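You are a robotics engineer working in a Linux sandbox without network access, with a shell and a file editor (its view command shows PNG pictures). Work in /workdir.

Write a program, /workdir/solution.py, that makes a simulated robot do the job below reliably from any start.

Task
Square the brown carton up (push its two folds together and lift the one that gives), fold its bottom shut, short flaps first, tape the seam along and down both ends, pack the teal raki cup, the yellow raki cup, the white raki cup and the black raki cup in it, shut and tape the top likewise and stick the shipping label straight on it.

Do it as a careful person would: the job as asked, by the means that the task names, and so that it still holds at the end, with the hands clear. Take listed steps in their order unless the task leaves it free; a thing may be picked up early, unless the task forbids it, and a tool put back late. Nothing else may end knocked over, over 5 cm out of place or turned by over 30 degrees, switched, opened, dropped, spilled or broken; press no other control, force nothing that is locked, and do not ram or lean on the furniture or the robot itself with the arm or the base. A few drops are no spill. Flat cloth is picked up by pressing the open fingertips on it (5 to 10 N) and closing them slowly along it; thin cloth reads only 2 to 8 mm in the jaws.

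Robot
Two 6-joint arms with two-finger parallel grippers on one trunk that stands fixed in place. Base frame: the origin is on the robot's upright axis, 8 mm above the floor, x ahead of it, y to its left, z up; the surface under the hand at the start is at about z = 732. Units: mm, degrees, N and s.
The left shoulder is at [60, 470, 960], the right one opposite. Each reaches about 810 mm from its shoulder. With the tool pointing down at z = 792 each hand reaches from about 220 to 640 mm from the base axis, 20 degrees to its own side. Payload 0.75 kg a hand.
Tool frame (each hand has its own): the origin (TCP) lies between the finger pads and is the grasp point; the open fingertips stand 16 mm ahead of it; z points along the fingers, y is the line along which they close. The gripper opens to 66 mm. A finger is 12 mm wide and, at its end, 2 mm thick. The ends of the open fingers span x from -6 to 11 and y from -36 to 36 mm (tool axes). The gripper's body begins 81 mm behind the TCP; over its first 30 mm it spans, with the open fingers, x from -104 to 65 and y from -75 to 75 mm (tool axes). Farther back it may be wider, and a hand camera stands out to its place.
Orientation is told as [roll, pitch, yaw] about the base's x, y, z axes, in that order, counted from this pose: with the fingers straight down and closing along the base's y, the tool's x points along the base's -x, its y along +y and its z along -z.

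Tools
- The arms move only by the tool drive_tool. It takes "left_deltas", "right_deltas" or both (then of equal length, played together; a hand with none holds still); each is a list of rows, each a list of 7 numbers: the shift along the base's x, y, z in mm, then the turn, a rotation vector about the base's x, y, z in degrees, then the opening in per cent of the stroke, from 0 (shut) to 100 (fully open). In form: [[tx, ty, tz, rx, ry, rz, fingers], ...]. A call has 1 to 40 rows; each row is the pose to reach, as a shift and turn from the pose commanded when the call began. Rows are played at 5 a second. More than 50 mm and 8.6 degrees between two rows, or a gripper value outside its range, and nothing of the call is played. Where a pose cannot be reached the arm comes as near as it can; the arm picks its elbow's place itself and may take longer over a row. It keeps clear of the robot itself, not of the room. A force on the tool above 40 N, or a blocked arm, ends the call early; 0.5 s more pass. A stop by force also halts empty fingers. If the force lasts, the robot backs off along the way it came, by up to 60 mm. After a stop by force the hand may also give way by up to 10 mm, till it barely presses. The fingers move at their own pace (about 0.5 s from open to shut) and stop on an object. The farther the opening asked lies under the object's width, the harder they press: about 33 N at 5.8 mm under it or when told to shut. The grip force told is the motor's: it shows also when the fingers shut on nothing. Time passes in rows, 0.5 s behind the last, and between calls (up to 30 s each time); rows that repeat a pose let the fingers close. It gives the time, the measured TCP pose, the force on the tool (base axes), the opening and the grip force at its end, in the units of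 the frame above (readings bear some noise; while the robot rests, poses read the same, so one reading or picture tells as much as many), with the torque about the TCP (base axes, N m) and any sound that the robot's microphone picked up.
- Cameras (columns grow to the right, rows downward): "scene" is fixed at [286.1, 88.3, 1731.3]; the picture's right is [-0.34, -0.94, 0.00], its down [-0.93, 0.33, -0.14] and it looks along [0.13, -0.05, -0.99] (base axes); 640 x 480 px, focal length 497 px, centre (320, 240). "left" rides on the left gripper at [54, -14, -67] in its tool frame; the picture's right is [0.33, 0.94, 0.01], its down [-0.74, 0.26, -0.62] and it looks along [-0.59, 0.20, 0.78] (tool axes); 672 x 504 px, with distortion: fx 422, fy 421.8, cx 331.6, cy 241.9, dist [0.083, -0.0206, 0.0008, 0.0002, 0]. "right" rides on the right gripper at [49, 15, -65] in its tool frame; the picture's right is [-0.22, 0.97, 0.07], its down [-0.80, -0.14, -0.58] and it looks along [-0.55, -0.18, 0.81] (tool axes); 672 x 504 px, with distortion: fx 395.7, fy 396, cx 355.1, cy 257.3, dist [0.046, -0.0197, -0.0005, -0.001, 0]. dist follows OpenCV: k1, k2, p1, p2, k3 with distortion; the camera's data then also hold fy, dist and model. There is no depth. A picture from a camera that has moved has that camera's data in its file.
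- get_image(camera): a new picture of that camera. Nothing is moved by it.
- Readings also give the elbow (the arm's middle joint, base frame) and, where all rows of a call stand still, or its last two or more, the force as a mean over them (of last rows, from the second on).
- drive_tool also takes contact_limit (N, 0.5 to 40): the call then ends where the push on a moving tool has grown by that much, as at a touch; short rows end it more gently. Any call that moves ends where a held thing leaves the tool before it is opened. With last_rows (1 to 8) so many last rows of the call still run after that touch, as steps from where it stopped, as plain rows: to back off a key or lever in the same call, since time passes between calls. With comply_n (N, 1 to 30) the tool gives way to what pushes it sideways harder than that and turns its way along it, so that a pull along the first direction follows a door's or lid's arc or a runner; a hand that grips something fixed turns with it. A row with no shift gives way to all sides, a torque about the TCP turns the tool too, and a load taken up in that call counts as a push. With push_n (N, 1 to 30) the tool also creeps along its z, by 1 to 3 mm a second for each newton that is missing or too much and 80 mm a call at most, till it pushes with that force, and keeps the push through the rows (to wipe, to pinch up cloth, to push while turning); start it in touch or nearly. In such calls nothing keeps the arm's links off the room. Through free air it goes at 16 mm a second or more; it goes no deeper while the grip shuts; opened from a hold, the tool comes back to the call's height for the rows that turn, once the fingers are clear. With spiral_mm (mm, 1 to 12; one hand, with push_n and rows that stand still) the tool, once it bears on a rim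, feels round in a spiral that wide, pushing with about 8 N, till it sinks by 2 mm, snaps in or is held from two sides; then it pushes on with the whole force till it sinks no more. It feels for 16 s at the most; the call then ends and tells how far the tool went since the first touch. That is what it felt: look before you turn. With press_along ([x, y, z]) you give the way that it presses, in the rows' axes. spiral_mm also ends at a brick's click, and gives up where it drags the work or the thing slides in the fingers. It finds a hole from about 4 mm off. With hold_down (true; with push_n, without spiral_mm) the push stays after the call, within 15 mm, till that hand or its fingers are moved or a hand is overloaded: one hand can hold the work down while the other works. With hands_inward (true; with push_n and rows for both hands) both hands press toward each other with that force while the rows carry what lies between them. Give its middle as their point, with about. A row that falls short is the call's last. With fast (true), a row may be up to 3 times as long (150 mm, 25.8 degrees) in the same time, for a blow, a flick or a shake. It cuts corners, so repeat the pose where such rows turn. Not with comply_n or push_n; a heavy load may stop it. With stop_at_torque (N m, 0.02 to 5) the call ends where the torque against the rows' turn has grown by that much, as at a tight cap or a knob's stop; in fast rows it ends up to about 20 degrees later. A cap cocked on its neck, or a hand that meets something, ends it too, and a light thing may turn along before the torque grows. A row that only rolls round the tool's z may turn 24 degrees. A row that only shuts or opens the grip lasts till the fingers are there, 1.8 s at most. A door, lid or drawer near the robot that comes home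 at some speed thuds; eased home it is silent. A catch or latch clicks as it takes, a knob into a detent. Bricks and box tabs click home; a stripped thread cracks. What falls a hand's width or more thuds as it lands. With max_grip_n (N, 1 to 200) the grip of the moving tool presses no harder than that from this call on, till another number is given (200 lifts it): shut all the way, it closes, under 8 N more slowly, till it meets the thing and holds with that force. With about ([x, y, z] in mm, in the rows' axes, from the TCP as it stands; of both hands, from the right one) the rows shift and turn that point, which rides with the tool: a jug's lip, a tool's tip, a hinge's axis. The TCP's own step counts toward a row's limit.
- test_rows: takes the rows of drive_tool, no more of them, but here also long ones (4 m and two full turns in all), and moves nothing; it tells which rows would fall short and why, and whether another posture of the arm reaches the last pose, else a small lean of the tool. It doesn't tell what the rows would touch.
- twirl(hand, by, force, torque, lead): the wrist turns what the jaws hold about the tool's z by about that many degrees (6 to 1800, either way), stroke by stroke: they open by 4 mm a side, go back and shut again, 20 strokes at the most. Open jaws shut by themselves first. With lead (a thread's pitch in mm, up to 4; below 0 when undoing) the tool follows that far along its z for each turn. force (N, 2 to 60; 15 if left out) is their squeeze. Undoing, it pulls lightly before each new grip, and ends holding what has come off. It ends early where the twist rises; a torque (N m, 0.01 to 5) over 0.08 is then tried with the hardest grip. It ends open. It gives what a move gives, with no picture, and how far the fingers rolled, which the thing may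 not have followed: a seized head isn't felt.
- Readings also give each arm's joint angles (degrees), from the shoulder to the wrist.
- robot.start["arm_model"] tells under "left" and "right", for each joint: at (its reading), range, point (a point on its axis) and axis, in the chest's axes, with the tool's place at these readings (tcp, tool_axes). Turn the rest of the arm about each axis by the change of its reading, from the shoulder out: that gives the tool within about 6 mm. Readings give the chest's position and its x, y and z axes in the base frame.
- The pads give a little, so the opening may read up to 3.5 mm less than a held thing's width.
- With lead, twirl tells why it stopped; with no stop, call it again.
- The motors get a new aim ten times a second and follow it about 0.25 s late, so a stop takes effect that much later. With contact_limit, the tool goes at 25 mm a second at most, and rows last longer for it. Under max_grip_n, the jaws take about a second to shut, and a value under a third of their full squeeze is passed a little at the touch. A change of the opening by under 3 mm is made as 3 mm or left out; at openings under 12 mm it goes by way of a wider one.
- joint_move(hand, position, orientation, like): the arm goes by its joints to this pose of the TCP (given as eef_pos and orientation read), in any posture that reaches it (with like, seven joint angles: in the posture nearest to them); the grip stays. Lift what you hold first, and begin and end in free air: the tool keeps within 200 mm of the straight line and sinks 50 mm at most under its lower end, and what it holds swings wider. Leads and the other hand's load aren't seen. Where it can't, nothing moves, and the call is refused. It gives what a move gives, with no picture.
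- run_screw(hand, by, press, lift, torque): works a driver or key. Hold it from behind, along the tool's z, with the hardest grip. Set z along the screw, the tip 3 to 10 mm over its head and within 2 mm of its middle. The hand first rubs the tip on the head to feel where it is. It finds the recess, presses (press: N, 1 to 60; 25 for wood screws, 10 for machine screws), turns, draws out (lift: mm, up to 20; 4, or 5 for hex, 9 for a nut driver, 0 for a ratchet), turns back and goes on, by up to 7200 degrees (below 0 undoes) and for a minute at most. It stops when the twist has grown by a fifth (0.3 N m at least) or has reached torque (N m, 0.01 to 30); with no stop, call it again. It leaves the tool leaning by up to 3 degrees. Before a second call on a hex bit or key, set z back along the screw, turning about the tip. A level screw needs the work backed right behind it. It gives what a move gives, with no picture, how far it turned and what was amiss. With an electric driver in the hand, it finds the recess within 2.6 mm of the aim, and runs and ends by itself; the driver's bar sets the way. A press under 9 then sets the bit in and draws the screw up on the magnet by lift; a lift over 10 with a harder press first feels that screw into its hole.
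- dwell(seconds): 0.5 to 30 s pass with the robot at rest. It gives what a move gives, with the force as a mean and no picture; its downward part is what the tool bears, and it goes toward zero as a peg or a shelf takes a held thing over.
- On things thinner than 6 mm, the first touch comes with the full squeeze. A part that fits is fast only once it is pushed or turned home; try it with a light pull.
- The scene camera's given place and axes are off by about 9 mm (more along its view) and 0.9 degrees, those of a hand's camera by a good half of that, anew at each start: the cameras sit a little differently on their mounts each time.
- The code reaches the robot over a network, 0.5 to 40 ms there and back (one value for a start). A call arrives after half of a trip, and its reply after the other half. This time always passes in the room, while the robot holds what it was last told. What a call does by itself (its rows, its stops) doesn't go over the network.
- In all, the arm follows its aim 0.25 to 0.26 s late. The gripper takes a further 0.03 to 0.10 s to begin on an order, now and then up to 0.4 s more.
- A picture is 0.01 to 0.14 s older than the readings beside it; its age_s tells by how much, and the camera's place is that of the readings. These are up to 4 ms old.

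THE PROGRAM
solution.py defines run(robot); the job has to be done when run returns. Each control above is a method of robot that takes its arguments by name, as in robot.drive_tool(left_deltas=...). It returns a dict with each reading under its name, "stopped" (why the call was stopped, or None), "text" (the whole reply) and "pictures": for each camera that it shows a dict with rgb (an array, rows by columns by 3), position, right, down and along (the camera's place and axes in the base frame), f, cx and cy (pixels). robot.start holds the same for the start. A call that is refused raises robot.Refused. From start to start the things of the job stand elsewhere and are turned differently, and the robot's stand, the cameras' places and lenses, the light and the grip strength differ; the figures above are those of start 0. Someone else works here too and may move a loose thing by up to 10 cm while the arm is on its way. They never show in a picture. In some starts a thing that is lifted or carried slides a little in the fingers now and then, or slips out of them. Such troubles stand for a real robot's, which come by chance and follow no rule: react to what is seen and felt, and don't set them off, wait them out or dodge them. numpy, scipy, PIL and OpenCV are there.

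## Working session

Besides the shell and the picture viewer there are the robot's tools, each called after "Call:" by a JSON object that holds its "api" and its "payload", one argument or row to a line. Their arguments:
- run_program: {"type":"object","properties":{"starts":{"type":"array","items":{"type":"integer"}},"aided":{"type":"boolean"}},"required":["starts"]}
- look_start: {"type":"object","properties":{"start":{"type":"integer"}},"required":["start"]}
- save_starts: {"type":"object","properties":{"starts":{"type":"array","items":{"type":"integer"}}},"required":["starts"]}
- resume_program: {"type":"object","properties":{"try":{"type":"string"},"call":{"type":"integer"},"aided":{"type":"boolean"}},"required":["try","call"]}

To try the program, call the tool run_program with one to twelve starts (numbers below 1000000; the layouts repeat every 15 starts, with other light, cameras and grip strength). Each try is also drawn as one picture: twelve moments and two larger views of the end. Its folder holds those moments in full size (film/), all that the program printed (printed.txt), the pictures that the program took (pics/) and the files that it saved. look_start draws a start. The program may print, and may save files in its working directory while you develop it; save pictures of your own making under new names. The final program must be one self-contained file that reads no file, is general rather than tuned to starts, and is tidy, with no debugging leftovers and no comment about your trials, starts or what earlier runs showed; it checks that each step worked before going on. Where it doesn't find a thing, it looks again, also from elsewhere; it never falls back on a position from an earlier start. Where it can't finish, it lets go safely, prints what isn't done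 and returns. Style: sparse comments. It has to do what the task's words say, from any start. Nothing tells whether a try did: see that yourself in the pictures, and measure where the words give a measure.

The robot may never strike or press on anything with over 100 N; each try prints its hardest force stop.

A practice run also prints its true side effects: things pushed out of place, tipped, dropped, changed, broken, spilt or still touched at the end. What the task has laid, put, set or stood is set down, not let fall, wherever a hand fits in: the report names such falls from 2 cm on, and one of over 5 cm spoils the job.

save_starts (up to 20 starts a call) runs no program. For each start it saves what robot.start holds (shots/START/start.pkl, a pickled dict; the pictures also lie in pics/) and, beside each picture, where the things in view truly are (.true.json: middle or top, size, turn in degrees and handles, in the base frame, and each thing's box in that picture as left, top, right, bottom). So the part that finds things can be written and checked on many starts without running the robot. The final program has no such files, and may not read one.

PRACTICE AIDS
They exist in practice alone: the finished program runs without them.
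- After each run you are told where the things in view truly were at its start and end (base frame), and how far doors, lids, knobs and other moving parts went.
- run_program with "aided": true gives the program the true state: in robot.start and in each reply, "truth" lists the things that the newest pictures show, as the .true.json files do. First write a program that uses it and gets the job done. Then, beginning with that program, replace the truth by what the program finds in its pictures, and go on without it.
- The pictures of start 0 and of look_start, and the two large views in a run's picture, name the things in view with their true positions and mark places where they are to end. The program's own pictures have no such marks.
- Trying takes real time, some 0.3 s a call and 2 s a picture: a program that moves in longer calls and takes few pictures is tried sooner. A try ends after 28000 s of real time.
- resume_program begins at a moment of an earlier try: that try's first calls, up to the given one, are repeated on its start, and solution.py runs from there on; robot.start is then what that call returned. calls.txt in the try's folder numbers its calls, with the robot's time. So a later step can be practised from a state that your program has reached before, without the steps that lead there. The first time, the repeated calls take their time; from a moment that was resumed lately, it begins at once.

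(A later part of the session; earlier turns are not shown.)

```bash
cd /workdir && cat src/40_carton.py src/45_vision.py src/50_things.py src/60_holds.py
```

```text
# ------------------------------------------------------------------ carton

LENGTH, WIDTH, CARD, FLAP = 190.0, 140.0, 3.5, 70.8
SHUT_HEIGHT, OPEN_HEIGHT = 47.5, 116.4
FRONT, RIGHT, BACK, LEFT = SIDES = range(4)
CREASES = (45.7, 41.7, 45.7, 41.7)


class Carton:
    """Its frame lies in the middle: x toward the right wall, y toward the back wall, z toward the mouth.

    The mouth is the end that is worked on. The folds are its four flaps' angles; the other end is open or sealed.
    """

    def __init__(self, pose, shear, folds=(0, 0, 0, 0), sealed=False):
        self.pose, self.shear, self.folds, self.sealed = pose, shear, np.array(folds, float), sealed

    @staticmethod
    def lying(base, shear):
        """The carton with the middle of its front wall on base and the mouth toward that frame's -y."""
        return Carton(base @ shift(WIDTH / 2 * cos(shear), 0, CARD + WIDTH / 2 * sin(shear)) @ turn(0, 90), shear)

    @property
    def base(self):
        return self.wall(FRONT) @ turn(0, 180) @ shift(0, 0, -CARD / 2)

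    @property
    def foot(self):
        return SHUT_HEIGHT if self.sealed else OPEN_HEIGHT

    def but(self, **changes):
        return Carton(**{**vars(self), **changes})

    def wall(self, side):
        """The frame in the middle of a wall's card: z outward, y toward the mouth."""
        if side % 2:
            middle = place(LENGTH / 2, 0, 0, self.shear)
        else:
            middle = shift(-WIDTH / 2 * vec(cos(self.shear), sin(self.shear), 0))
        return self.pose @ turn(2, side // 2 * 180) @ middle @ turn(0, 90) @ shift(0, 0, CARD / 2)

    def flap(self, side, fold=None, end=1):
        """The frame in the middle of a flap's crease: z outward, y toward its free edge."""
        fold = self.folds[..., side] if fold is None else fold
        return self.wall(side) @ turn(2, 90 - 90 * end) @ shift(0, CREASES[side], 0) @ turn(0, -fold)

    def panels(self):
        boxes = []
        for side in SIDES:
            half = vec((WIDTH if side % 2 else LENGTH) / 2, CREASES[side], CARD / 2)
            boxes.append((self.wall(side), half))
            for hinge in (self.flap(side), self.flap(side, 90 * self.sealed, -1)):
                boxes.append((hinge @ shift(0, FLAP / 2, 0), vec(half[0] - 2.9, FLAP / 2, CARD / 2)))
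        return boxes
# ------------------------------------------------------------------ vision

CORNERS = grid([-1, 1], [-1, 1], [-1, 1]).reshape(-1, 3)


def corners(boxes):
    return [at(pose, CORNERS * half) for pose, half in boxes]


def ring(x, y, z, radius):
    angles = np.arange(0, 361, 10)
    return vec(x + radius * cos(angles), y + radius * sin(angles), z)


def stroke(*points):
    return np.vstack([np.linspace(a, b, int(norm(np.subtract(b, a)) / 4) + 2) for a, b in zip(points, points[1:])])


def rectangle(x0, y0, x1, y1, z):
    return stroke((x0, y0, z), (x1, y0, z), (x1, y1, z), (x0, y1, z), (x0, y0, z))


def edges(outline):
    """The middles and directions of the short pieces that make up a list of lines."""
    a, b = np.vstack([line[:-1] for line in outline]), np.vstack([line[1:] for line in outline])
    long = norm(b - a) > 0.1
    return (a + b)[long] / 2, unit(b - a)[long]


def climb(score, start, spread, rounds=16, count=50):
    """The values near start that score best; score rates many rows of values at once."""
    random = np.random.default_rng(0)
    best, scatter = np.zeros(len(start)), np.eye(len(start))
    for _ in range(rounds):
        tries = random.multivariate_normal(best, scatter, count)
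        good = tries[np.argsort(score(start + tries * spread))[-count // 5:]]
        scatter = 0.5 * scatter + 0.5 * (good - best).T @ (good - best) / len(good)
        best = good.mean(0)
    return start + best * spread


def edge_map(views, points):
    """Edges that the views agree on in a level grid of points, as complex numbers of twice their angle."""
    total, count = 0, 0.7
    for view in views:
        seen = ndimage.binary_erosion(view.sample(points, view.clear) > 0, iterations=2)
        picture = view.sample(points, cv2.GaussianBlur(np.sqrt(view.tones), (0, 0), 1))
        slope = (cv2.Sobel(picture, -1, 0, 1) + 1j * cv2.Sobel(picture, -1, 1, 0)) ** 2
        slope = slope.mean(-1)
        total, count = total + seen * slope / (np.abs(slope) + 0.04), count + seen
    return total / count


def search(views, outline, points, yaws):
    """How well the outline fits at each of a level grid of points, and at which of the yaws."""
    found = edge_map(views, points)
    cell = points[1, 0, 0] - points[0, 0, 0]
    middles, directions = edges(outline)
    reach = int(norm(middles[:, :2]).max() / cell) + 3
    fits = []
    for yaw in yaws:
        where, d = np.round(at(turn(2, yaw), middles) / cell).astype(int) + reach, along(turn(2, yaw), directions)
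        stamp = np.zeros((2 * reach + 1,) * 2, complex)
        np.add.at(stamp, (where[:, 0], where[:, 1]), (d[:, 1] + 1j * d[:, 0]) ** 2 / len(d))
        fits.append(ndimage.gaussian_filter(fftconvolve(found, stamp[::-1, ::-1], "same").real, 0.6))
    return np.max(fits, 0), np.asarray(yaws)[np.argmax(fits, 0)]


def best_place(views, outline, points, yaws):
    fit, yaw = search(views, outline, points, yaws)
    k = np.unravel_index(fit.argmax(), fit.shape)
    return place(*points[k], yaw[k]), fit[k]


def contrast(views, outline, poses, reach=0.8):
    """How sharply the pictures change across a level outline at each of the poses."""
    middles, directions = edges(outline)
    sides = [at(poses, middles + side * np.cross(directions, Z)) for side in (-reach, reach)]
    total = 0
    for view in views:
        inner, outer = [np.sqrt(view.sample(side, view.tones)) for side in sides]
        total += (np.tanh(3 * norm(inner - outer)) * view.sample(sides[0], view.clear)).mean(-1)
    return total / len(views)


def cover(views, weights, solids):
    """The sum of each view's weights under the outline of convex solids, for many tries of them at once."""
    total = np.zeros(len(solids[0]))
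    for view, weight in zip(views, weights):
        scale = len(weight) / len(view.rgb)
        drawn = [np.int32(((view.project(solid) + 0.5) * scale - 0.5) * 16) for solid in solids]
        for k in range(len(total)):
            mask = np.zeros(weight.shape, np.uint8)
            for solid in drawn:
                cv2.fillConvexPoly(mask, cv2.convexHull(solid[k]), 1, shift=4)
            total[k] += cv2.mean(weight, mask)[0] * cv2.countNonZero(mask) / scale ** 2
    return total
# ------------------------------------------------------------------ things

LEAFLET_SLOPE = 54.0
FLAT = 2.0
SLOTS = [stroke((x, end * 50, 12), (x, end * 110, 12)) for x in (42, 48) for end in (-1, 1)]

CUP_HEIGHT, CUP_RADIUS = 50.0, 24.0
CUP_BOXES = [([-21, -21, 0], [21, 21, 52])]
CUP_OUTLINE = [ring(0, 0, CUP_HEIGHT - 1, 21.7), ring(0, 0, CUP_HEIGHT - 1, 18)]

# The gun's x runs along its handle, its y toward the side of the roll.
GUN_LIES = 29.0
ROLLER = vec(234, -33, 0)
GUN_OUTLINE = [ring(130, 26, 24.5, 54), ring(130, 26, 24.5, 38), ring(234, -33, 25, 12), rectangle(-61, -11, 66, 11, 12)]
GUN_IN_HAND = [ring(130, 26, 24.5, 54)[13:24], ring(130, 26, -22.5, 54)[17:24], stroke((71, -6, 13), (71, 6, 13)),
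               stroke((55, 20, -25), (55, 40, -25))]
GUN_PLATE = [stroke(*vec([56, 160, 238, 231, 191, 56, 56], [40, 39, -31, -41, -31, -14, 40], -29))]
GUN_BOXES = [([-61, -12, -16], [70, 12, 16]), ([66, -28, -29], [184, 80, 29]), ([180, -45, -29], [246, 10, 29])]

LABEL_LIES = 75.0
LABEL_OUTLINE = [rectangle(-57, -38, 57, 38, 0)]
FEEDER_BOXES = [([-35, -60, -75], [86, 60, 1]), ([-57, -38, -3], [57, 38, 1])]


def level(z, middle=(450, 80), half=(270, 600), cell=2.0):
    return grid(*[m + np.arange(-h, h + 1, cell) for m, h in zip(middle, half)], [z])[:, :, 0]


def find_leaflet(spots):
    """The frame in the middle of the leaflet's foot, its x pointing away from the robot."""
    spots = spots[(spots[:, 2] > 790) & (spots[:, 0] > 560)]
    yaws = np.arange(-40, 40, 0.5)
    feet = at(turn(2, -yaws), spots)
    feet[..., 0] -= (feet[..., 2] - 700) * cos(LEAFLET_SLOPE) / sin(LEAFLET_SLOPE)
    on = np.abs(feet[..., 0] - np.median(feet[..., 0], 1)[:, None]) < 3
    k = on.sum(1).argmax()
    x, y, _ = feet[k, on[k]].T
    return turn(2, yaws[k]) @ shift(x.mean(), np.percentile(y, [1, 99]).mean(), 700)


def bare_table(views, points):
    """Where most views show the table's own colour."""
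    votes = -0.3
    for view in views:
        r, g, b = np.moveaxis(cv2.blur(view.tones, (3, 3)), 2, 0)
        grey = (r < 1.27 * b) & (b < 1.25 * r) & (g > 0.42)
        steep = unit(origin(view.pose) - points)[..., 2] ** 2
        votes += steep * view.sample(points, np.float32(1.5 * grey - 0.5) * view.clear)
    return votes > 0


def brownness(view, backdrop):
    """1 where the picture shows card, -1 where it does not, 0 where that cannot be told."""
    r, g, b = np.moveaxis(cv2.blur(view.tones, (3, 3)), 2, 0)
    weight = np.clip((r - 1.27 * b) / 0.08, -1, 1)
    pixels = grid(np.arange(2, len(r), 4), np.arange(2, len(r.T), 4))[..., ::-1]
    far = at(view.pose, 3000 * view.bearings(pixels)).reshape(pixels.shape[:2] + (3,))
    doubtful = cv2.resize(np.uint8(hidden(backdrop, far, origin(view.pose))), r.shape[::-1]) > 0
    doubtful |= (r > 1.6 * g + 0.1) | (g > 2.1 * b + 0.15)
    return np.where(doubtful, np.minimum(weight, 0), weight) * view.clear


def agreement(views, backdrop, carton):
    """How well the carton covers the brown in the views (up to 1)."""
    weights = [brownness(view, backdrop) for view in views]
    brown, known = [np.maximum(w, 0) for w in weights], [np.abs(w) for w in weights]
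    panels, around = [corners([(pose[None], half + more) for pose, half in carton.panels()]) for more in (0, 12)]
    inside = cover(views, brown, panels)[0]
    return inside / (cover(views, brown, around)[0] + cover(views, known, panels)[0] - inside + 500)


def fit_carton(views, backdrop, guesses, spread, wander=0):
    """The carton that best covers the brown in the views, and how well it does.

    The spread is that of x, y, z, heading, shear and the folds. With wander it is also sought that far off.
    """
    weights = [brownness(view, backdrop) for view in views]
    small = [cv2.resize(weight, None, fx=0.25, fy=0.25, interpolation=cv2.INTER_AREA) for weight in weights]
    spread = np.r_[spread, np.full(9 - len(spread), spread[-1])]

    def varied(carton, values):
        pose = shift(origin(carton.pose) + values[..., :3]) @ turn(2, values[..., 3]) @ shift(-origin(carton.pose))
        return carton.but(pose=pose @ carton.pose, shear=carton.shear + values[..., 4],
                          folds=carton.folds + values[..., 5:])

    def covered(carton, values, maps):
        return cover(views, maps, corners(varied(carton, values).panels()))

    def improved(carton, maps, share, rounds):
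        def score(values):
            return covered(carton, values, maps) - 40 * ((values / np.maximum(spread, 1)) ** 2).sum(1)
        return varied(carton, climb(score, np.zeros(9), spread * share, rounds))

    if wander:
        steps = np.arange(-wander, wander + 1, 30)
        tries = grid(steps, steps, [0], np.arange(-90, 90, 22.5), *[[0]] * 5).reshape(-1, 9)
        guesses = [varied(guess, tries[covered(guess, tries, small).argmax()]) for guess in guesses]
    guesses = [improved(improved(guess, small, 1, 12), small, 0.6, 12) for guess in guesses]
    still = np.zeros((1, 9))
    carton = improved(max(guesses, key=lambda guess: covered(guess, still, small)), weights, 0.25, 16)
    return carton, agreement(views, backdrop, carton)


def find_flat_carton(views, backdrop, z, z_spread):
    guess = Carton.lying(place(430, 210, z, -90), FLAT)
    carton, fit = fit_carton(views, backdrop, [guess], (12, 12, z_spread, 8, 0, 0), 240)
    middle = carton.pose @ turn(0, -90)
    bases = middle @ turn(2, vec(0, 180)) @ turn(0, 90) @ inv(Carton.lying(np.eye(4), FLAT).pose)
    return bases[contrast(views, SLOTS, bases).argmax()], fit


def sharpened(views, outline, pose, spread=(1.5, 1.5, 0, 1.5)):
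    values = climb(lambda v: contrast(views, outline, pose @ place(*v.T)), np.zeros(4), vec(*spread), 10)
    return pose @ place(*values)


def colour_at(views, points):
    seen = np.vstack([view.sample(points[None], view.tones)[view.sample(points[None], view.clear) > 0]
                      for view in views])
    return np.median(seen, 0) + 0.01 if len(seen) else np.full(3, np.nan)


def find_gun(views, points):
    pose, fit = best_place(views, GUN_OUTLINE, points + (GUN_LIES + 22) * Z, np.arange(-180, 180, 2.0))
    return sharpened(views, GUN_OUTLINE, pose @ shift(0, 0, -22), (1.5, 1.5, 0, 0.7)), fit


def gun_grip(x, z, pitch):
    """A hand on the gun's handle, in the gun's frame."""
    return shift(x, 0, z) @ turn(1, 90 + pitch) @ turn(2, 180)


def find_grip(own, others, hand):
    """How the gun has slid and swung in the hand, from that hand's view and others of its plate."""
    def score(values):
        poses = hand @ inv(shift(0, values[:, 3], 0) @ gun_grip(*values.T[:3]))
        return contrast([own], GUN_IN_HAND, poses) + 2 * contrast(others, GUN_PLATE, poses, 2)

    tries = grid(np.arange(30, 61, 1.5), np.arange(-9, 10, 1.5), np.arange(25, 66, 1.0), [-1.5, 1.5]).reshape(-1, 4)
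    best = climb(score, tries[score(tries).argmax()], vec(1, 1, 1, 1))
    return shift(0, best[3], 0) @ gun_grip(*best[:3]), score(best[None])[0]


def find_label(views, points):
    pose, fit = best_place(views, LABEL_OUTLINE, points, np.arange(-90, 90, 3.0))
    return sharpened(views, LABEL_OUTLINE, pose), fit


def cup_name(colour):
    r, g, b = colour
    if g > 1.35 * r + 0.03:
        return "teal"
    if r > 1.7 * b + 0.08:
        return "yellow"
    return "white" if g > 0.45 else "black"


def find_cup(views, points, name, taken):
    """The foot of the upright cup of that colour, outside the boxes that are taken, and how well it shows."""
    fit, _ = search(views, CUP_OUTLINE, points + (CUP_HEIGHT - 1) * Z, [0])
    fit[gap_to(taken, points + 25 * Z) < 10] = 0
    peaks = np.argwhere((fit == ndimage.maximum_filter(fit, 21)) & (fit > 0.15))
    for k in sorted(map(tuple, peaks), key=lambda k: -fit[k])[:6]:
        foot = sharpened(views, CUP_OUTLINE, shift(points[k]), (1, 1, 0, 0))
        if cup_name(colour_at(views, at(foot, ring(0, 0, CUP_HEIGHT, 19.8)))) == name:
            return foot, fit[k]
    return None, 0
# ------------------------------------------------- how the hands take hold

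GUN_HOLDS = {pitch: shift(0, 0, vec(110, 0)) @ gun_grip(49, 0, pitch) for pitch in (57, 49, 66, 75, 85)}
GUN_SHAPE = np.array([[x, 0, 0, 18] for x in range(-50, 70, 25)] + [[205, -15, 0, 27], [234, -33, 0, 20]]
                     + [[130 + 30 * cos(a), 26 + 30 * sin(a), 0, 33] for a in range(0, 360, 60)])

# The roller's way: along the seam, above the top, the gun's lean, its push along and up.
TAPE_READY = np.array([[-150, 0, -12, 0, 0], [-122, -39, -31, 0, 0]])
TAPE_UP = np.array([[-110, -15, -30, 4.5, 2], [-110, 0, -29, 4.5, 2], [-109, 14, -27, 3, 2], [-99, 17, -25, 3, 1],
                    [-99, 12, -23, 3, -5], [-88, 12, -20, 2, -13]])
TAPE_ON = np.array([[-70, 12, -5, 1, -10], [-30, 12, 10, 1, -10], [30, 12, 25, 1, -10], [75, 12, 42, 1, -10],
                    [90, 12, 52, 1, -9], [104, 16, 60, 1, -1], [115, 12, 66, 1, 0], [115, -4, 66, 0.5, -1],
                    [110, -5, 66, -3, -1], [110, -18, 66, -4, -1], [110, -30, 66, -4, -1]])
TAPE_OFF = np.array([[130, -30, 50, 0, 0], [170, -20, 50, 0, 0], [170, 60, 30, 0, 0]])


# The way of the fingertips that hold the label: along it from its middle, above it, their pitch.
LABEL_PEEL = np.array([[-78, 40], [-70, 0], [-43, 0], [-45, 3], [-60, 10], [-85, 30], [-100, 70], [-100, 110]])
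LABEL_LAY = np.array([[-39, 80, 10], [-37, 45, 5], [-37, 35, 5], [-38, 28, 8], [-39, 20, 13], [-40, 12, 20], [-41, 8, 27]])
LABEL_LEAVE = np.array([[-70, 9, 27], [-100, 60, 27]])


def poke(base, u, w, side, lean, opening, tilt=0):
    """A hand leaning in from one side (1: right), its lower fingertip u along and w above the base."""
    return base @ shift(u, 0, w) @ turn(0, tilt) @ pointing([0, 0, 0], 90 + 90 * side, 90 - lean, 90 * side) \
        @ shift(0, opening / 2, 0)


def left_fold(base, gap=0, up=0):
    return poke(base, -LENGTH / 2 - 1.5 - gap, up, -1, 45, 0)


def right_fold(base, shear, lean=20, tilt=0, gap=0, up=0):
    return poke(base, LENGTH / 2 + WIDTH * cos(shear) + gap, CARD + WIDTH * sin(shear) + up, 1, lean, STROKE, tilt)


def lip_pinch(carton, slant, fold=0, pitch=0, back=0):
    """The fingers on both faces of the open back flap, in its middle."""
    hand = frame([0, 0, 0], [-sin(slant), -cos(slant), 0], X) @ shift(0, 0, -back)
    return carton.flap(BACK, fold) @ shift(0, 56, 0) @ turn(0, pitch) @ hand


def dab(arm, points):
    """The fingertips on the points, as steeply as the arm can reach them."""
    out = (points - arm.shoulder)[..., :2]
    pitch = np.interp(norm(out), [590, 650, 710], [78, 63, 49])
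    return pointing(points, atan2(out[..., 1], out[..., 0]), pitch, 90 * arm.sign)


def tipping(start, end, angles, foot, lift):
    """Poses of a carton that goes from one spot to another as it tips (0: mouth up, 90: lying, 180: mouth down)."""
    spots = np.concatenate([[start], between(start, end, len(angles) - 1)])
    heights = np.maximum(foot * cos(angles), -OPEN_HEIGHT * cos(angles)) + (WIDTH / 2 + CARD) * sin(angles)
    return spots @ shift(0, 0, heights + lift) @ turn(0, angles)


def short_push(carton, side, fold, gap=0):
    """One finger's pad on the outside of a short flap; the finger's side would slide on it."""
    out, sign = carton.wall(side)[:3, 2], 2 - side
    return pointing(at(carton.flap(side, fold), [0, 60, 2 + gap]), atan2(-out[1], -out[0]), 55,
                    sign * np.interp(fold, [45, 85], [90, 118])) @ shift(0, 11 * sign, 0)


def short_hold(carton, fold, gap=0):
    """Both fingertips on the right flap, from far out."""
    return pointing(at(carton.flap(RIGHT, fold), [0, 40, 5 + gap]), heading(carton.pose) + 180, 30)


def short_span(carton, fold, gap=0):
    """From above, with one fingertip on each short flap."""
    x, y = carton.pose[:3, 0], carton.pose[:3, 1]
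    return frame(at(carton.flap(LEFT, fold), [0, 62.5, 2 + gap]) + 34 * x - 5 * y, -Z, y) @ shift(-TIP)


def long_pinch(carton, side, fold, slant, back=0):
    """The fingers on both faces of a long flap, near its corner."""
    return carton.flap(side, fold) @ frame([77, 52, 0], [-sin(slant), -cos(slant), 0], -Y) @ shift(0, 0, -back)


def clasp(carton, around, gap):
    """Both fingertips on the left wall, steeply enough for their pads to grip it."""
    return carton.wall(LEFT) @ pointing(vec(-45, 0, 3 + gap), around, 77)


def pivot(carton, askew, pitch, gap):
    """The shut fingers opposite the clasp, for the carton to turn about."""
    return pointing(origin(carton.wall(RIGHT) @ shift(45, 0, 5 + gap)), heading(carton.pose) + 180 + askew, pitch)


def seam_of(carton):
    """The frame in the middle of the shut mouth, its x toward the left wall."""
    return carton.pose @ place(0, 0, SHUT_HEIGHT, 180)


def press(seam, s, aside, h, askew, pitch):
    return seam @ pointing(vec(s, aside, h + 6 * cos(pitch)), askew, pitch)


def gun_on(seam, s, h, lean):
    return seam @ shift(s, 0, h) @ turn(1, lean) @ frame([0, 0, 0], Y, -Z) @ shift(-ROLLER)


def cup_pinch(side, tilt):
    """The fingers on both sides of a cup's wall, toward the cup's y (side 1) or -y."""
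    return shift(0, 19.5 * side, CUP_HEIGHT - 1) @ turn(1, 180 - tilt) @ shift(-TIP[0], 0, 0)


def cup_berth(carton, u, w):
    """A cup's way down to its quarter of the carton, leaning so that the gripper misses the flaps."""
    spot = carton.pose @ place(34 * u, 30 * w, 6 - SHUT_HEIGHT, 90 * w)
    return spot @ shift(0, 0, vec(180, 110, 25, 3)) @ turn(0, -6 * u * w) @ turn(1, vec(6, 3, 0, 0))


def label_pinch(s, h, pitch, askew):
    return pointing(vec(s, 0, h), 0, pitch, 90) @ shift(TIP) @ turn(1, askew) @ shift(-TIP)
```

```bash
cd /workdir && cat src/10_geometry.py src/20_arm.py src/30_camera.py; cat dev/hooks.py dev/build.py dev/o.sh dev/s.sh dev/ed.py
```

```text
import itertools
from collections import namedtuple

import cv2
import numpy as np
from scipy import ndimage
from scipy.optimize import least_squares
from scipy.signal import fftconvolve
from scipy.sparse.csgraph import dijkstra
from scipy.spatial.transform import Rotation

X, Y, Z = np.eye(3)


class Failed(Exception):
    """A step of the job could not be done."""


# ---------------------------------------------------------------- geometry

def sin(degrees):
    return np.sin(np.radians(degrees))


def cos(degrees):
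    return np.cos(np.radians(degrees))


def atan2(y, x):
    return np.degrees(np.arctan2(y, x))


def wrap(degrees, period=360):
    return (degrees + period / 2) % period - period / 2


def norm(v):
    return np.linalg.norm(v, axis=-1)


def unit(v):
    v = np.asarray(v, float)
    return v / np.maximum(norm(v), 1e-9)[..., None]


def vec(*values):
    return np.stack(np.broadcast_arrays(*values), -1).astype(float)


def grid(*axes):
    return vec(*np.meshgrid(*axes, indexing="ij"))


def shift(*v):
    v = np.asarray(v[0], float) if len(v) == 1 else vec(*v)
    T = np.tile(np.eye(4), v.shape[:-1] + (1, 1))
    T[..., :3, 3] = v
    return T


def turn(axis, degrees):
    """A turn about coordinate axis 0, 1 or 2."""
    i, j = (axis + 1) % 3, (axis + 2) % 3
    T = np.tile(np.eye(4), np.shape(degrees) + (1, 1))
    T[..., i, i] = T[..., j, j] = cos(degrees)
    T[..., j, i] = sin(degrees)
    T[..., i, j] = -T[..., j, i]
    return T


def place(x, y, z, yaw):
    return shift(x, y, z) @ turn(2, yaw)


def inv(T):
    return np.linalg.inv(T)


def origin(T):
    return T[..., :3, 3].copy()


def along(T, directions):
    return np.asarray(directions, float) @ np.swapaxes(T[..., :3, :3], -1, -2)


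def at(T, points):
    return along(T, points) + (origin(T) if np.ndim(points) == 1 else origin(T)[..., None, :])


def heading(T):
    return atan2(T[..., 1, 0], T[..., 0, 0])


def frame(point, z, x):
    """The pose at point with that z axis and its x axis as near to x as can be."""
    z = unit(z)
    x = unit(x - z * np.dot(x, z))
    T = shift(point)
    T[:3, :3] = np.c_[x, np.cross(z, x), z]
    return T


def difference(A, B):
    """The shift and the turn, in base axes, that take pose A to pose B."""
    turned = Rotation.from_matrix(B[:3, :3] @ A[:3, :3].T).as_rotvec(degrees=True)
    return np.r_[origin(B) - origin(A), turned]


def nudged(T, delta):
    out = shift(origin(T) + delta[..., :3])
    out[..., :3, :3] = Rotation.from_rotvec(delta[..., 3:], degrees=True).as_matrix() @ T[..., :3, :3]
    return out


def distance(A, B):
    d = difference(A, B)
    return max(norm(d[:3]), 4 * norm(d[3:]))


def between(A, B, count):
    return nudged(A, np.linspace(0, 1, count + 1)[1:, None] * difference(A, B))


def box(pose, low, high):
    """A box as the pose of its middle and its half sizes."""
    return pose @ shift(np.add(low, high) / 2), np.subtract(high, low) / 2


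def gap_to(boxes, points):
    gaps = np.full(points.shape[:-1], np.inf)
    for pose, half in boxes:
        beyond = np.abs(at(inv(pose), points)) - half
        gaps = np.minimum(gaps, norm(np.maximum(beyond, 0)) + np.minimum(beyond.max(-1), 0))
    return gaps


def hidden(boxes, points, eye):
    """Which of the points the boxes hide from the eye."""
    out = np.zeros(points.shape[:-1], bool)
    for pose, half in boxes:
        local = at(inv(pose), points)
        ray = at(inv(pose), eye) - local + 1e-9
        a, b = (-half - local) / ray, (half - local) / ray
        out |= np.minimum(a, b).max(-1).clip(0) < np.maximum(a, b).min(-1).clip(None, 1)
    return out
# -------------------------------------------------------------------- arms

UPPER_ARM = vec(59.55, 0, 300)
FOREARM = 300.0
HAND = 199.8
STROKE = 66.0
TIP = vec(1.5, 0, 16)
LIMITS = np.array([[-175, 175], [-104, 70], [14, 178], [-175, 175], [-105, 126], [-175, 175]])
# The soft joints: degrees lost to friction, then per N m: more friction, own weight, load.
LAG = vec(0.26, 0.2, 0.25, 0.16, 0.15, 0.33)
RUB = vec(0.1, 0.078, 0.058, 0.1, 0.1, 0.1)
SAG = vec(0, 0.158, 0.155, 0.62, 0.3, 1.0)
GIVE = vec(1.1, 0.2, 0.22, 0.8, 0.45, 1.5)
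# Shapes as balls (x, y, z, radius).
FINGER_SHAPE = np.array([[1.5, 2, 10, 6], [1.5, 4, -2, 9], [1.5, 7, -16, 13], [-10, 12, -38, 16], [13, 12, -38, 16]])
HAND_SHAPE = np.array([[x, y, -78, 18] for x in (-13, 15) for y in (-60, -30, 0, 30, 60)] + [
    [-50, 0, -125, 25], [-94, 0, -115, 32], [0, -15, -115, 35], [0, 15, -115, 35], [0, 0, -160, 40], [0, 0, -200, 45]])
FOREARM_SHAPE = np.array([[0, 0, z, 42] for z in range(0, 300, 50)])

Leg = namedtuple("Leg", "arm poses opening pushes")


def pointing(point, head, pitch, roll=0):
    """The hand with its fingertips at point; without roll, they stand side by side."""
    return shift(point) @ turn(2, head) @ turn(1, 90 + pitch) @ turn(2, roll) @ shift(-TIP)


def camera_place(picture):
    return frame(picture["position"], picture["along"], np.array(picture["right"]))


class Arm:
    """One arm's kinematics. Joint angles are the motors', poses are the true ones."""

    def __init__(self, name, start):
        self.name = name
        self.sign = -1 if name == "left" else 1
        self.shoulder = np.add(start["chest position"], start["arm_model"][name]["point"][1])
        self.offsets = np.zeros(6)
        self.base_error = np.zeros(3)
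        self.camera_error = np.zeros(6)
        self.white = vec(200, 200, 200)
        self.load = None
        self.held_shape = np.zeros((0, 4))
        self.read(start)
        self.mount = inv(self.told) @ camera_place(start["pictures"][name])
        self.opening = self.width
        self.halt()

    def read(self, reply):
        name = self.name
        self.told = shift(reply[name + "_eef_pos"])
        turned = Rotation.from_euler("xyz", reply[name + "_orientation"], degrees=True)
        self.told[:3, :3] = turned.as_matrix() @ np.diag([-1, 1, -1])
        angles = np.delete(reply[name + "_joint angles"], 2)
        self.q = self.solve(self.told, np.sign(angles[4])) if abs(angles[4]) > 3 else angles
        self.width = reply[name + "_width"]
        self.force = np.array(reply[name + "_ft_force"])

    def halt(self):
        """The arm is now told to stay about where it is."""
        self.goal, self.sense, self.push = self.q, np.zeros(6), np.zeros(6)
        self.aim = self.command(self.q, self.sense, self.push)
        self.anchored = False

    def links(self, q):
        upper = shift(self.shoulder) @ turn(2, self.sign * q[..., 0]) @ turn(1, q[..., 1])
        fore = upper @ shift(UPPER_ARM) @ turn(1, q[..., 2])
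        wrist = fore @ shift(0, 0, FOREARM) @ turn(2, self.sign * q[..., 3])
        tool = wrist @ turn(1, q[..., 4]) @ turn(2, self.sign * q[..., 5]) @ shift(0, 0, HAND)
        return upper, fore, wrist, tool

    def solve(self, T, bent):
        """The ideal arm's joint angles for a pose, with the wrist bent one way (1) or the other (-1)."""
        w = at(T, [0, 0, -HAND]) - self.shoulder
        a, b = norm(UPPER_ARM), FOREARM
        d = np.clip(norm(w), 50, a + b - 1e-3)
        waist, lean = atan2(w[..., 1], w[..., 0]), atan2(norm(w[..., :2]), w[..., 2])
        upper = lean - np.degrees(np.arccos((a * a + d * d - b * b) / (2 * a * d))) - atan2(*UPPER_ARM[::2])
        fore = lean + np.degrees(np.arccos((b * b + d * d - a * a) / (2 * b * d)))
        M = turn(1, -fore) @ turn(2, -waist) @ T
        roll, twist = atan2(bent * M[..., 1, 2], bent * M[..., 0, 2]), atan2(bent * M[..., 2, 1], -bent * M[..., 2, 0])
        bend = bent * atan2(norm(M[..., :2, 2]), M[..., 2, 2])
        return vec(self.sign * waist, upper, fore - upper, self.sign * roll, bend, self.sign * twist)

    def fk(self, q):
        return shift(self.base_error) @ self.links(q + self.offsets)[3]

    def camera(self, q, mount):
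        return self.fk(q) @ nudged(mount, self.camera_error)

    def ik(self, T, bent=None):
        bent = bent or np.sign(self.goal[4] + self.offsets[4])
        return self.solve(shift(-self.base_error) @ T, bent) - self.offsets

    @staticmethod
    def margin(q):
        """Degrees left to the nearest joint stop, to the stretched elbow or to the straight wrist."""
        return np.minimum(np.minimum(q - LIMITS[:, 0], LIMITS[:, 1] - q).min(-1), np.abs(q[..., 4]) - 5)

    def shape(self, q, opening):
        """The middles and radii of balls that make up the forearm, the hand and what it holds."""
        _, fore, _, tool = self.links(q + self.offsets)
        finger = FINGER_SHAPE + [0, opening / 2, 0, 0]
        hand = np.vstack([finger, finger * [1, -1, 1, 1], [54, 14 * self.sign, -75, 20], HAND_SHAPE, self.held_shape])
        middles = np.concatenate([at(tool, hand[:, :3]), at(fore, FOREARM_SHAPE[:, :3])], -2)
        return middles + self.base_error, np.r_[hand[:, 3], FOREARM_SHAPE[:, 3]]

    def command(self, q, sense, push):
        """The pose to ask for so that the joints come to q and the tool exerts push (N, N mm)."""
        upper, fore, wrist, tool = self.links(q)
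        s = self.sign
        axes = np.array([s * Z, upper[:3, 1], upper[:3, 1], s * fore[:3, 2], wrist[:3, 1], s * tool[:3, 2]])
        pivots = np.array([origin(T) for T in (upper, upper, fore, wrist, wrist, wrist)])

        def torque(point, force, last=5):
            return (np.cross(point - pivots, force) * axes).sum(1) * (np.arange(6) <= last) / 1000

        weight = (torque(at(upper, [21, 0, 228]), -7.8 * Z, 1) + torque(at(fore, [0, 0, 187]), -7.2 * Z, 2)
                  + torque(at(tool, [-10, 0, -95]), -7.8 * Z))
        load = torque(origin(tool), push[:3]) + axes @ push[3:] / 1000
        if self.load:
            load += torque(at(tool, self.load[1]), self.load[0] * Z)
        return self.links(q - SAG * weight + GIVE * load + (LAG + RUB * np.abs(load - weight)) * sense)[3]

    def strength(self, direction):
        """The hardest push that way which the arm does not take for being blocked."""
        slack, taut = [origin(self.command(self.goal, self.sense, np.r_[f * direction, 0, 0, 0])) for f in (0, 10)]
        return 10 * 57 / norm(taut - slack)

    def to(self, poses, opening=None, push=(0, 0, 0)):
        """A leg for Motion.move through the poses, with the fingers the way round that they are now."""
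        poses = np.reshape(poses, (-1, 4, 4))
        if poses[0, :3, 0] @ self.target[:3, 0] < 0:
            poses = poses @ turn(2, 180)
        pushes = np.zeros((len(poses), 6))
        pushes[:, :np.shape(push)[-1]] = push
        return Leg(self, poses, self.opening if opening is None else opening, pushes)

    @property
    def pose(self):
        return self.fk(self.q)

    @property
    def target(self):
        return self.fk(self.goal)
# ----------------------------------------------------------------- cameras

FINGER = np.linspace([[-6, -1, 17.5], [9, -1, 17.5], [9, 3.5, 17.5], [-6, 3.5, 17.5]],
                     [[-33, -1, -55], [36, -1, -55], [36, 33, -55], [-33, 33, -55]], 8).reshape(-1, 3)


class View:
    """A hand camera's picture with its lens and its pose (x right, y down, z along)."""

    def __init__(self, picture, arm, other):
        self.rgb = picture["rgb"]
        self.focal = vec(picture["f"], picture.get("fy", picture["f"]))
        self.centre = vec(picture["cx"], picture["cy"])
        self.lens = np.array(picture.get("dist", np.zeros(5)), float)
        self.arm, self.q, self.width = arm, arm.q, arm.width
        self.mount = inv(arm.links(arm.q)[3]) @ camera_place(picture)
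        self.other_shape = other.shape(other.q, other.width)
        self.develop()

    def develop(self):
        """Works out the pose, the colours relative to white and where the robot is not in the way."""
        self.pose = self.arm.camera(self.q, self.mount)
        self.tones = np.float32(self.rgb / self.arm.white)
        self.clear = np.ones(self.rgb.shape[:2], np.uint8)
        for side in (1, -1):
            finger = at(self.arm.fk(self.q), (FINGER + Y * self.width / 2) * [1, side, 1])
            cv2.fillConvexPoly(self.clear, cv2.convexHull(np.int32(self.project(finger))), 0)
        for middle, radius in zip(*self.other_shape):
            local = at(inv(self.pose), middle)
            if local[2] > 1.5 * radius:
                rim = at(frame(local, local, X), ring(0, 0, 0, 1.2 * radius))
                cv2.fillConvexPoly(self.clear, cv2.convexHull(np.int32(self.pixels(rim))), 0)

    def pixels(self, local):
        depth = np.maximum(local[..., 2], 1e-3)
        x, y = np.clip(local[..., 0] / depth, -9, 9), np.clip(local[..., 1] / depth, -9, 9)
        k1, k2, p1, p2, _ = self.lens
        r2 = np.minimum(x * x + y * y, 2)
        k = 1 + k1 * r2 + k2 * r2 * r2
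        bent = np.stack([x * k + 2 * p1 * x * y + p2 * (r2 + 2 * x * x),
                         y * k + 2 * p2 * x * y + p1 * (r2 + 2 * y * y)], -1)
        return bent * self.focal + self.centre

    def project(self, points):
        return self.pixels(at(inv(self.pose), points))

    def bearings(self, pixels):
        K = np.array([[self.focal[0], 0, self.centre[0]], [0, self.focal[1], self.centre[1]], [0, 0, 1]])
        flat = cv2.undistortPoints(np.array(pixels, float).reshape(-1, 1, 2), K, self.lens).reshape(-1, 2)
        return unit(np.c_[flat, np.ones(len(flat))])

    def sample(self, points, image):
        """An image's values at a grid of points in the room."""
        where = self.project(points).astype(np.float32)
        return cv2.remap(image, where[..., 0], where[..., 1], cv2.INTER_LINEAR)
# dev helpers, appended to the built program in experiments
import os, sys, json, pickle, time
np.set_printoptions(precision=1,suppress=True,linewidth=220)
MOTION=[]; STATE={}
_take=Motion.take
def _t(m,r): MOTION[:]=[m]; return _take(m,r)
Motion.take=_t
class Spy:
    def __init__(s,robot):
        s.r=robot; s.start=robot.start; s.Refused=robot.Refused; s.n=0; s.truth={}; s.last=robot.start; s.note(robot.start); s.f=open('out.txt','w',buffering=1); s.k=0; s.name=None; s.stops=''
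    def note(s,r):
        s.fresh={t['name'].replace('brown carton ',''):t for t in r.get('truth',[]) or []}; s.truth.update(s.fresh)
    def dump(s):
        if MOTION: os.makedirs('st',exist_ok=True); pickle.dump(({k:v for k,v in MOTION[-1].__dict__.items() if k not in('robot','left','right','arms','carton')},[a.__dict__ for a in MOTION[-1].arms],getattr(MOTION[-1],'carton',None) and vars(MOTION[-1].carton),STATE,s.n,s.truth),open(f'st/{s.n}.pkl','wb'))
    def log(s,*a): print(f'#{s.n}',*a,file=s.f)
    def __getattr__(s,name):
        fn=getattr(s.r,name)
        def call(**kw):
            s.dump(); s.n+=1; r=fn(**kw); s.note(r)
            if 'clock' in r: s.last=r
            ex=[l for l in r['text'].split('\n') if not l.startswith(('left_','right_','chest','clock','taken','stops so far')) and 'joints allow' not in l]
            if ex and name!='test_rows': s.log('>>',' | '.join(ex)[:230])
            if name=='get_image':
                c=r['pictures'][kw['camera']]; os.makedirs('my',exist_ok=True); nm=f"my/{s.n:03d}_{s.name or ''}{kw['camera'][0]}"; s.name=None
                cv2.imwrite(nm+'.png',c['rgb'][:,:,::-1])
                d={k:(v.tolist() if isinstance(v,np.ndarray) else v) for k,v in c.items() if k!='rgb'}; d['camera']=kw['camera']
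                d['state']={k:v for k,v in s.last.items() if k not in('pictures','text','truth','arm_model')}; d['truth']=s.fresh
                json.dump(d,open(nm+'.json','w'))
            return r
        return call
    def pic(s,cam,name=''):
        s.name=name+'_'; return s.get_image(camera=cam)
    def angles(s):
        g=lambda n:('%4.0f'%s.fresh[n]['now'] if n in s.fresh else '   ?')
        return 'wall'+g('right wall')+g('left wall')+g('back wall')+' bot LRFB'+''.join(g(k+' bottom flap') for k in('left','right','front','back'))+' top'+''.join(g(k+' top flap') for k in('left','right','front','back'))
    def box(s): return truth_box(s.fresh)
def truth_box(F):
    th=F['right wall']['now'] if 'right wall' in F else F['left wall']['now'] if 'left wall' in F else 180-F['back wall']['now'] if 'back wall' in F else 90
    c,n=np.cos(np.radians(th)),np.sin(np.radians(th)); d=np.array([c,0,n]); o=np.array([n,0,-c])*1.75
    A=np.array([-95,0,3.5]);B=np.array([95,0,3.5]); P=[];Q=[]
    M={('right wall','pivot'):B,('back wall','pivot'):B+140*d,('left wall','pivot'):A+140*d,('right wall','centre'):B+70*d+o,('left wall','centre'):A+70*d-o,('back wall','centre'):140*d+[0,0,5.25],('brown carton','centre'):[0,0,1.75]}
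    for e,sg in(('top',1),('bottom',-1)):
        v=np.array([0,sg,0.])
        M[f'front {e} flap','pivot']=45.7*v+[0,0,1.75]; M[f'back {e} flap','pivot']=45.7*v+140*d+[0,0,5.25]
        M[f'left {e} flap','pivot']=41.7*v+A+70*d-o; M[f'right {e} flap','pivot']=41.7*v+B+70*d+o
    for (k,f),p in M.items():
        if k in F: P.append(p);Q.append(F[k][f])
    if len(P)<3: return None,th
    P=np.array(P,float);Q=np.array(Q,float); R=Rotation.align_vectors(Q-Q.mean(0),P-P.mean(0))[0].as_matrix()
    T=np.eye(4);T[:3,:3]=R;T[:3,3]=Q.mean(0)-R@P.mean(0); return T,th
def fmt(T): return 'None' if T is None else f"{T[:3,3].round().astype(int)}{Rotation.from_matrix(T[:3,:3]).as_euler('xyz',degrees=True).round().astype(int)}"
def report(spy,m,tag,*arms):
    s=' '.join(f"{a.name[0].upper()} e{difference(a.target,a.pose)[:3].round().astype(int)} F{a.force.round().astype(int)} w{a.width:.0f}" for a in arms)
    spy.log(tag,spy.angles(),fmt(spy.box()[0]),s)
def rect(v,T,ra,rb,s=3,step=20,gam=1.):
    A,B=np.meshgrid(np.arange(ra[0],ra[1],1/s),np.arange(rb[1],rb[0],-1/s))
    im=v.sample(at(T,np.stack([A,B,0*A],-1)),v.rgb)[:,:,::-1]; im=(255*(im/255.)**gam).astype(np.uint8).copy(); ov=im.copy()
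    for x in range(int(np.ceil(ra[0]/step))*step,ra[1],step):
        k=int((x-ra[0])*s); cv2.line(ov,(k,0),(k,9999),(0,255,0)); [cv2.putText(i,str(x),(k+2,12),0,.4,(255,0,0)) for i in(ov,im)]
    for y in range(int(np.ceil(rb[0]/step))*step,rb[1],step):
        k=int((rb[1]-y)*s); cv2.line(ov,(0,k),(9999,k),(0,255,0)); [cv2.putText(i,str(y),(2,k-2),0,.4,(255,0,0)) for i in(ov,im)]
    return cv2.addWeighted(im,.7,ov,.3,0)

NAMES=['front','right','back','left']
def true_carton(F,top=False):
    T,th=truth_box(F)
    if T is None: return None
    P=T@shift(70*cos(th),0,3.5+70*sin(th))@turn(0,90)
    g=lambda s,e:F.get(f'{NAMES[s]} {e} flap',{}).get('now',0)
    if top: return Carton(P@turn(0,180),180-th,[g(s,'top') for s in(2,1,0,3)],True)
    return Carton(P,th,[g(s,'bottom') for s in range(4)])
_st=pickle.load(open('/workdir/shots/7/start.pkl','rb'))
def loadview(png,arms):
    d=json.load(open(png[:-4]+'.json')); d['rgb']=cv2.imread(png)[:,:,::-1].copy(); cam=d['camera']
    for a in arms.values(): a.read(d['state'])
    v=View(d,arms[cam],arms['left' if cam=='right' else 'right']); v.truth=d.get('truth'); v.name=os.path.basename(png)[:-4]; v.state=d.get('state'); return v
def newarms(): return {n:Arm(n,_st) for n in('left','right')}
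MOUNT={n:Arm(n,_st).mount for n in('left','right')}
def restore(robot,name,call,cls=None):
    spy=Spy(robot); job,arms,c,extra,spy.n,spy.truth=pickle.load(open(f'/workdir/runs/{name}/st/{call}.pkl','rb')); STATE.update(extra)
    first=robot.start; spy.start=_st; m=(cls or Job)(spy); spy.start=first; m.__dict__.update(job); m.carton=c and Carton(**c); MOTION[:]=[m]
    for a,d in zip(m.arms,arms): a.__dict__.update(d)
    return spy,m
def draw(v,lines,col=(0,255,0),im=None,k=1):
    if im is None: im=cv2.resize(v.rgb[:,:,::-1],None,fx=k,fy=k,interpolation=cv2.INTER_CUBIC)
    k=len(im)/len(v.rgb)
    for l in lines: cv2.polylines(im,[np.int32(((v.project(l)+.5)*k-.5)*16)],False,col,1,cv2.LINE_AA,4)
    return im
def wire(boxes): return [at(p,np.array([[-1,-1,0],[1,-1,0],[1,1,0],[-1,1,0],[-1,-1,0]])*h) for p,h in boxes]
def true_pose(T,name):
    t=T.get({'gun':'red tape gun','label':'shipping label'}.get(name,name+' raki cup'))
    if not t: return None
    if name=='gun': return place(*t['centre'],t['yaw'])@shift(-92.7,-17.6,0)
    if name=='label': return place(*t['centre'],wrap(t['yaw']+90,180))
    return shift(*t['centre'][:2],t['foot_top_z'][0])
def gauge(m):
    if 'g' not in STATE:
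        c=true_carton(m.robot.truth); STATE['g']=m.carton.pose@inv(c.pose) if c else np.eye(4)
        STATE['g']=shift(origin(m.carton.pose)-origin(c.pose)) if c else np.eye(4)
    return STATE['g']
def off(m,name,pose):
    t=true_pose(m.robot.truth,name)
    return None if t is None or pose is None else difference(gauge(m)@t,pose)[[0,1,2,5]]
def coff(m,c):
    t=true_carton(m.robot.fresh,STATE.get('top',False))
    return t and f"off{difference(gauge(m)@t.pose,c.pose)} true {t.shear:.0f} {t.folds}"
def rep(m,tag,*arms): report(m.robot,m,tag,*(arms or m.arms))
def guarded(spy,m,steps):
    import traceback
    try:
        for name,step in steps:
            spy.log('=====',name,'t',spy.last['clock']); step()
    except Failed as e: spy.log('FAILED',e,[f.name+str(f.lineno) for f in traceback.extract_tb(e.__traceback__)][1:]); spy.pic('scene','fail')
    spy.log('END t',spy.last['clock'],'cpu',round(time.process_time())); spy.dump()
def auto(robot,*points):
    "restores whichever of the points this try was resumed from"
    def miss(p):
        arms=pickle.load(open(f'/workdir/runs/{p[0]}/st/{p[1]}.pkl','rb'))[1]
        return sum(norm(origin(a['told'])-robot.start[a['name']+'_eef_pos']) for a in arms)
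    return restore(robot,*min(points,key=miss))
def true_grip(m,T=None):
    g=(T or m.robot.truth)['red tape gun']; P=inv(m.left.pose)@STATE['g']; h=at(P,g['handles'][0]); c=at(P,g['centre'])
    T=shift(h); T[:3,:3]=Rotation.align_vectors([c-h,np.cross(c-h,-Y)],[[92.7,17.6,0],Z],weights=[np.inf,1])[0].as_matrix(); return inv(T)
def gfmt(G): return f"x{G[0,3]:.0f} y{G[1,3]:.0f} z{G[2,3]:.0f} p{atan2(-G[2,2],G[0,2]):.1f}"
def rollerlog(m,tag,seen):
    spy,L=m.robot,m.left; c=true_carton(spy.fresh,STATE.get('top',False))
    if c is None or 'red tape gun' not in spy.fresh: return spy.log(tag,'F',L.force.round(),'w',L.width)
    c.pose=STATE['g']@c.pose; G=inv(seam_of(c))@L.pose@inv(true_grip(m))
    spy.log(tag,seen.round(),'true',at(G,ROLLER).round(),f'lean{-atan2(G[0,0],-G[2,0]):.0f}','F',L.force.round(),np.r_[origin(c.pose)[:2],heading(c.pose),c.shear,c.folds[::2].min()].round())
def lablog(m,tag,spot=None):
    m.picture(m.right); t=m.robot.fresh.get('shipping label'); G=STATE['g']
    m.robot.log(tag,t and (at(inv(m.right.pose)@G,t['centre']).round(),spot is not None and at(inv(spot)@G,t['centre']).round(),round(wrap(t['yaw']+90-heading(m.things['label'] if spot is None else spot),180),1),t['tilt']),m.right.width)
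import sys,glob
parts=[''.join(l for l in open(f) if len(sys.argv)>1 or '# DEV' not in l).strip('\n') for f in sorted(glob.glob('/workdir/src/*.py'))]
if len(sys.argv)>1: parts+=[open('/workdir/dev/hooks.py').read()]+[open(f).read() for f in sys.argv[1:]]
open('/workdir/solution.py','w').write('\n\n\n'.join(parts)+'\n')
open('/workdir/dev/lib.py','w').write('\n\n\n'.join([open(f).read() for f in sorted(glob.glob('/workdir/src/*.py'))]+[open('/workdir/dev/hooks.py').read()]))
#!/bin/bash
# usage: o.sh run_glob [from-section] : compact log
for d in /workdir/runs/$1; do echo "--- $(basename $d)"; sed -n "/===== ${2:-}/,\$p" $d/out.txt | sed -E 's/ +/ /g; s/\[ /[/g; s/ \]/]/g; s/ (bot LRFB|top)( (-?[01]|\?)){4}( |$)/ /g; s/ top( (-?[01]|\?)){4} / /; s/np.float64//g; s/ wall( (89|90|91|\?)){3} bot LRFB( (89|90|91|\?)){4} top/ top/; s/\.( |\])/\1/g; s/\.0 / /g' | sed -E '/>> heard:[^|]*$/{s/#[0-9]+ >> heard: /(/;s/$/)/;N;s/\n/ /}'; grep -A30 Traceback $d/printed.txt | tail -6; done
#!/bin/bash
# one line per try: last section, failure, stops
for d in /workdir/runs/$1; do echo "$(basename $d): $(grep ===== $d/out.txt | tail -1 | cut -d' ' -f1,3) $(grep -E 'FAILED|RETRY' $d/out.txt | cut -c1-260) $(grep END $d/out.txt)"; grep '>>' $d/out.txt | grep -vE '>> heard: (rip|snap|, )*$' | cut -c1-170 | head -${2:-4}; grep -A30 Traceback $d/printed.txt | tail -4; done
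def sub(p,*pairs):
    p='/workdir/'+p; s=open(p).read()
    for a,b in pairs:
        assert a in s,(p,a); s=s.replace(a,b)
    open(p,'w').write(s)
def cut(p,start,end,new=''):
    p='/workdir/'+p; s=open(p).read(); i=s.index(start); j=s.index(end,i+1) if end else len(s)
    open(p,'w').write(s[:i]+new+s[j:])
```

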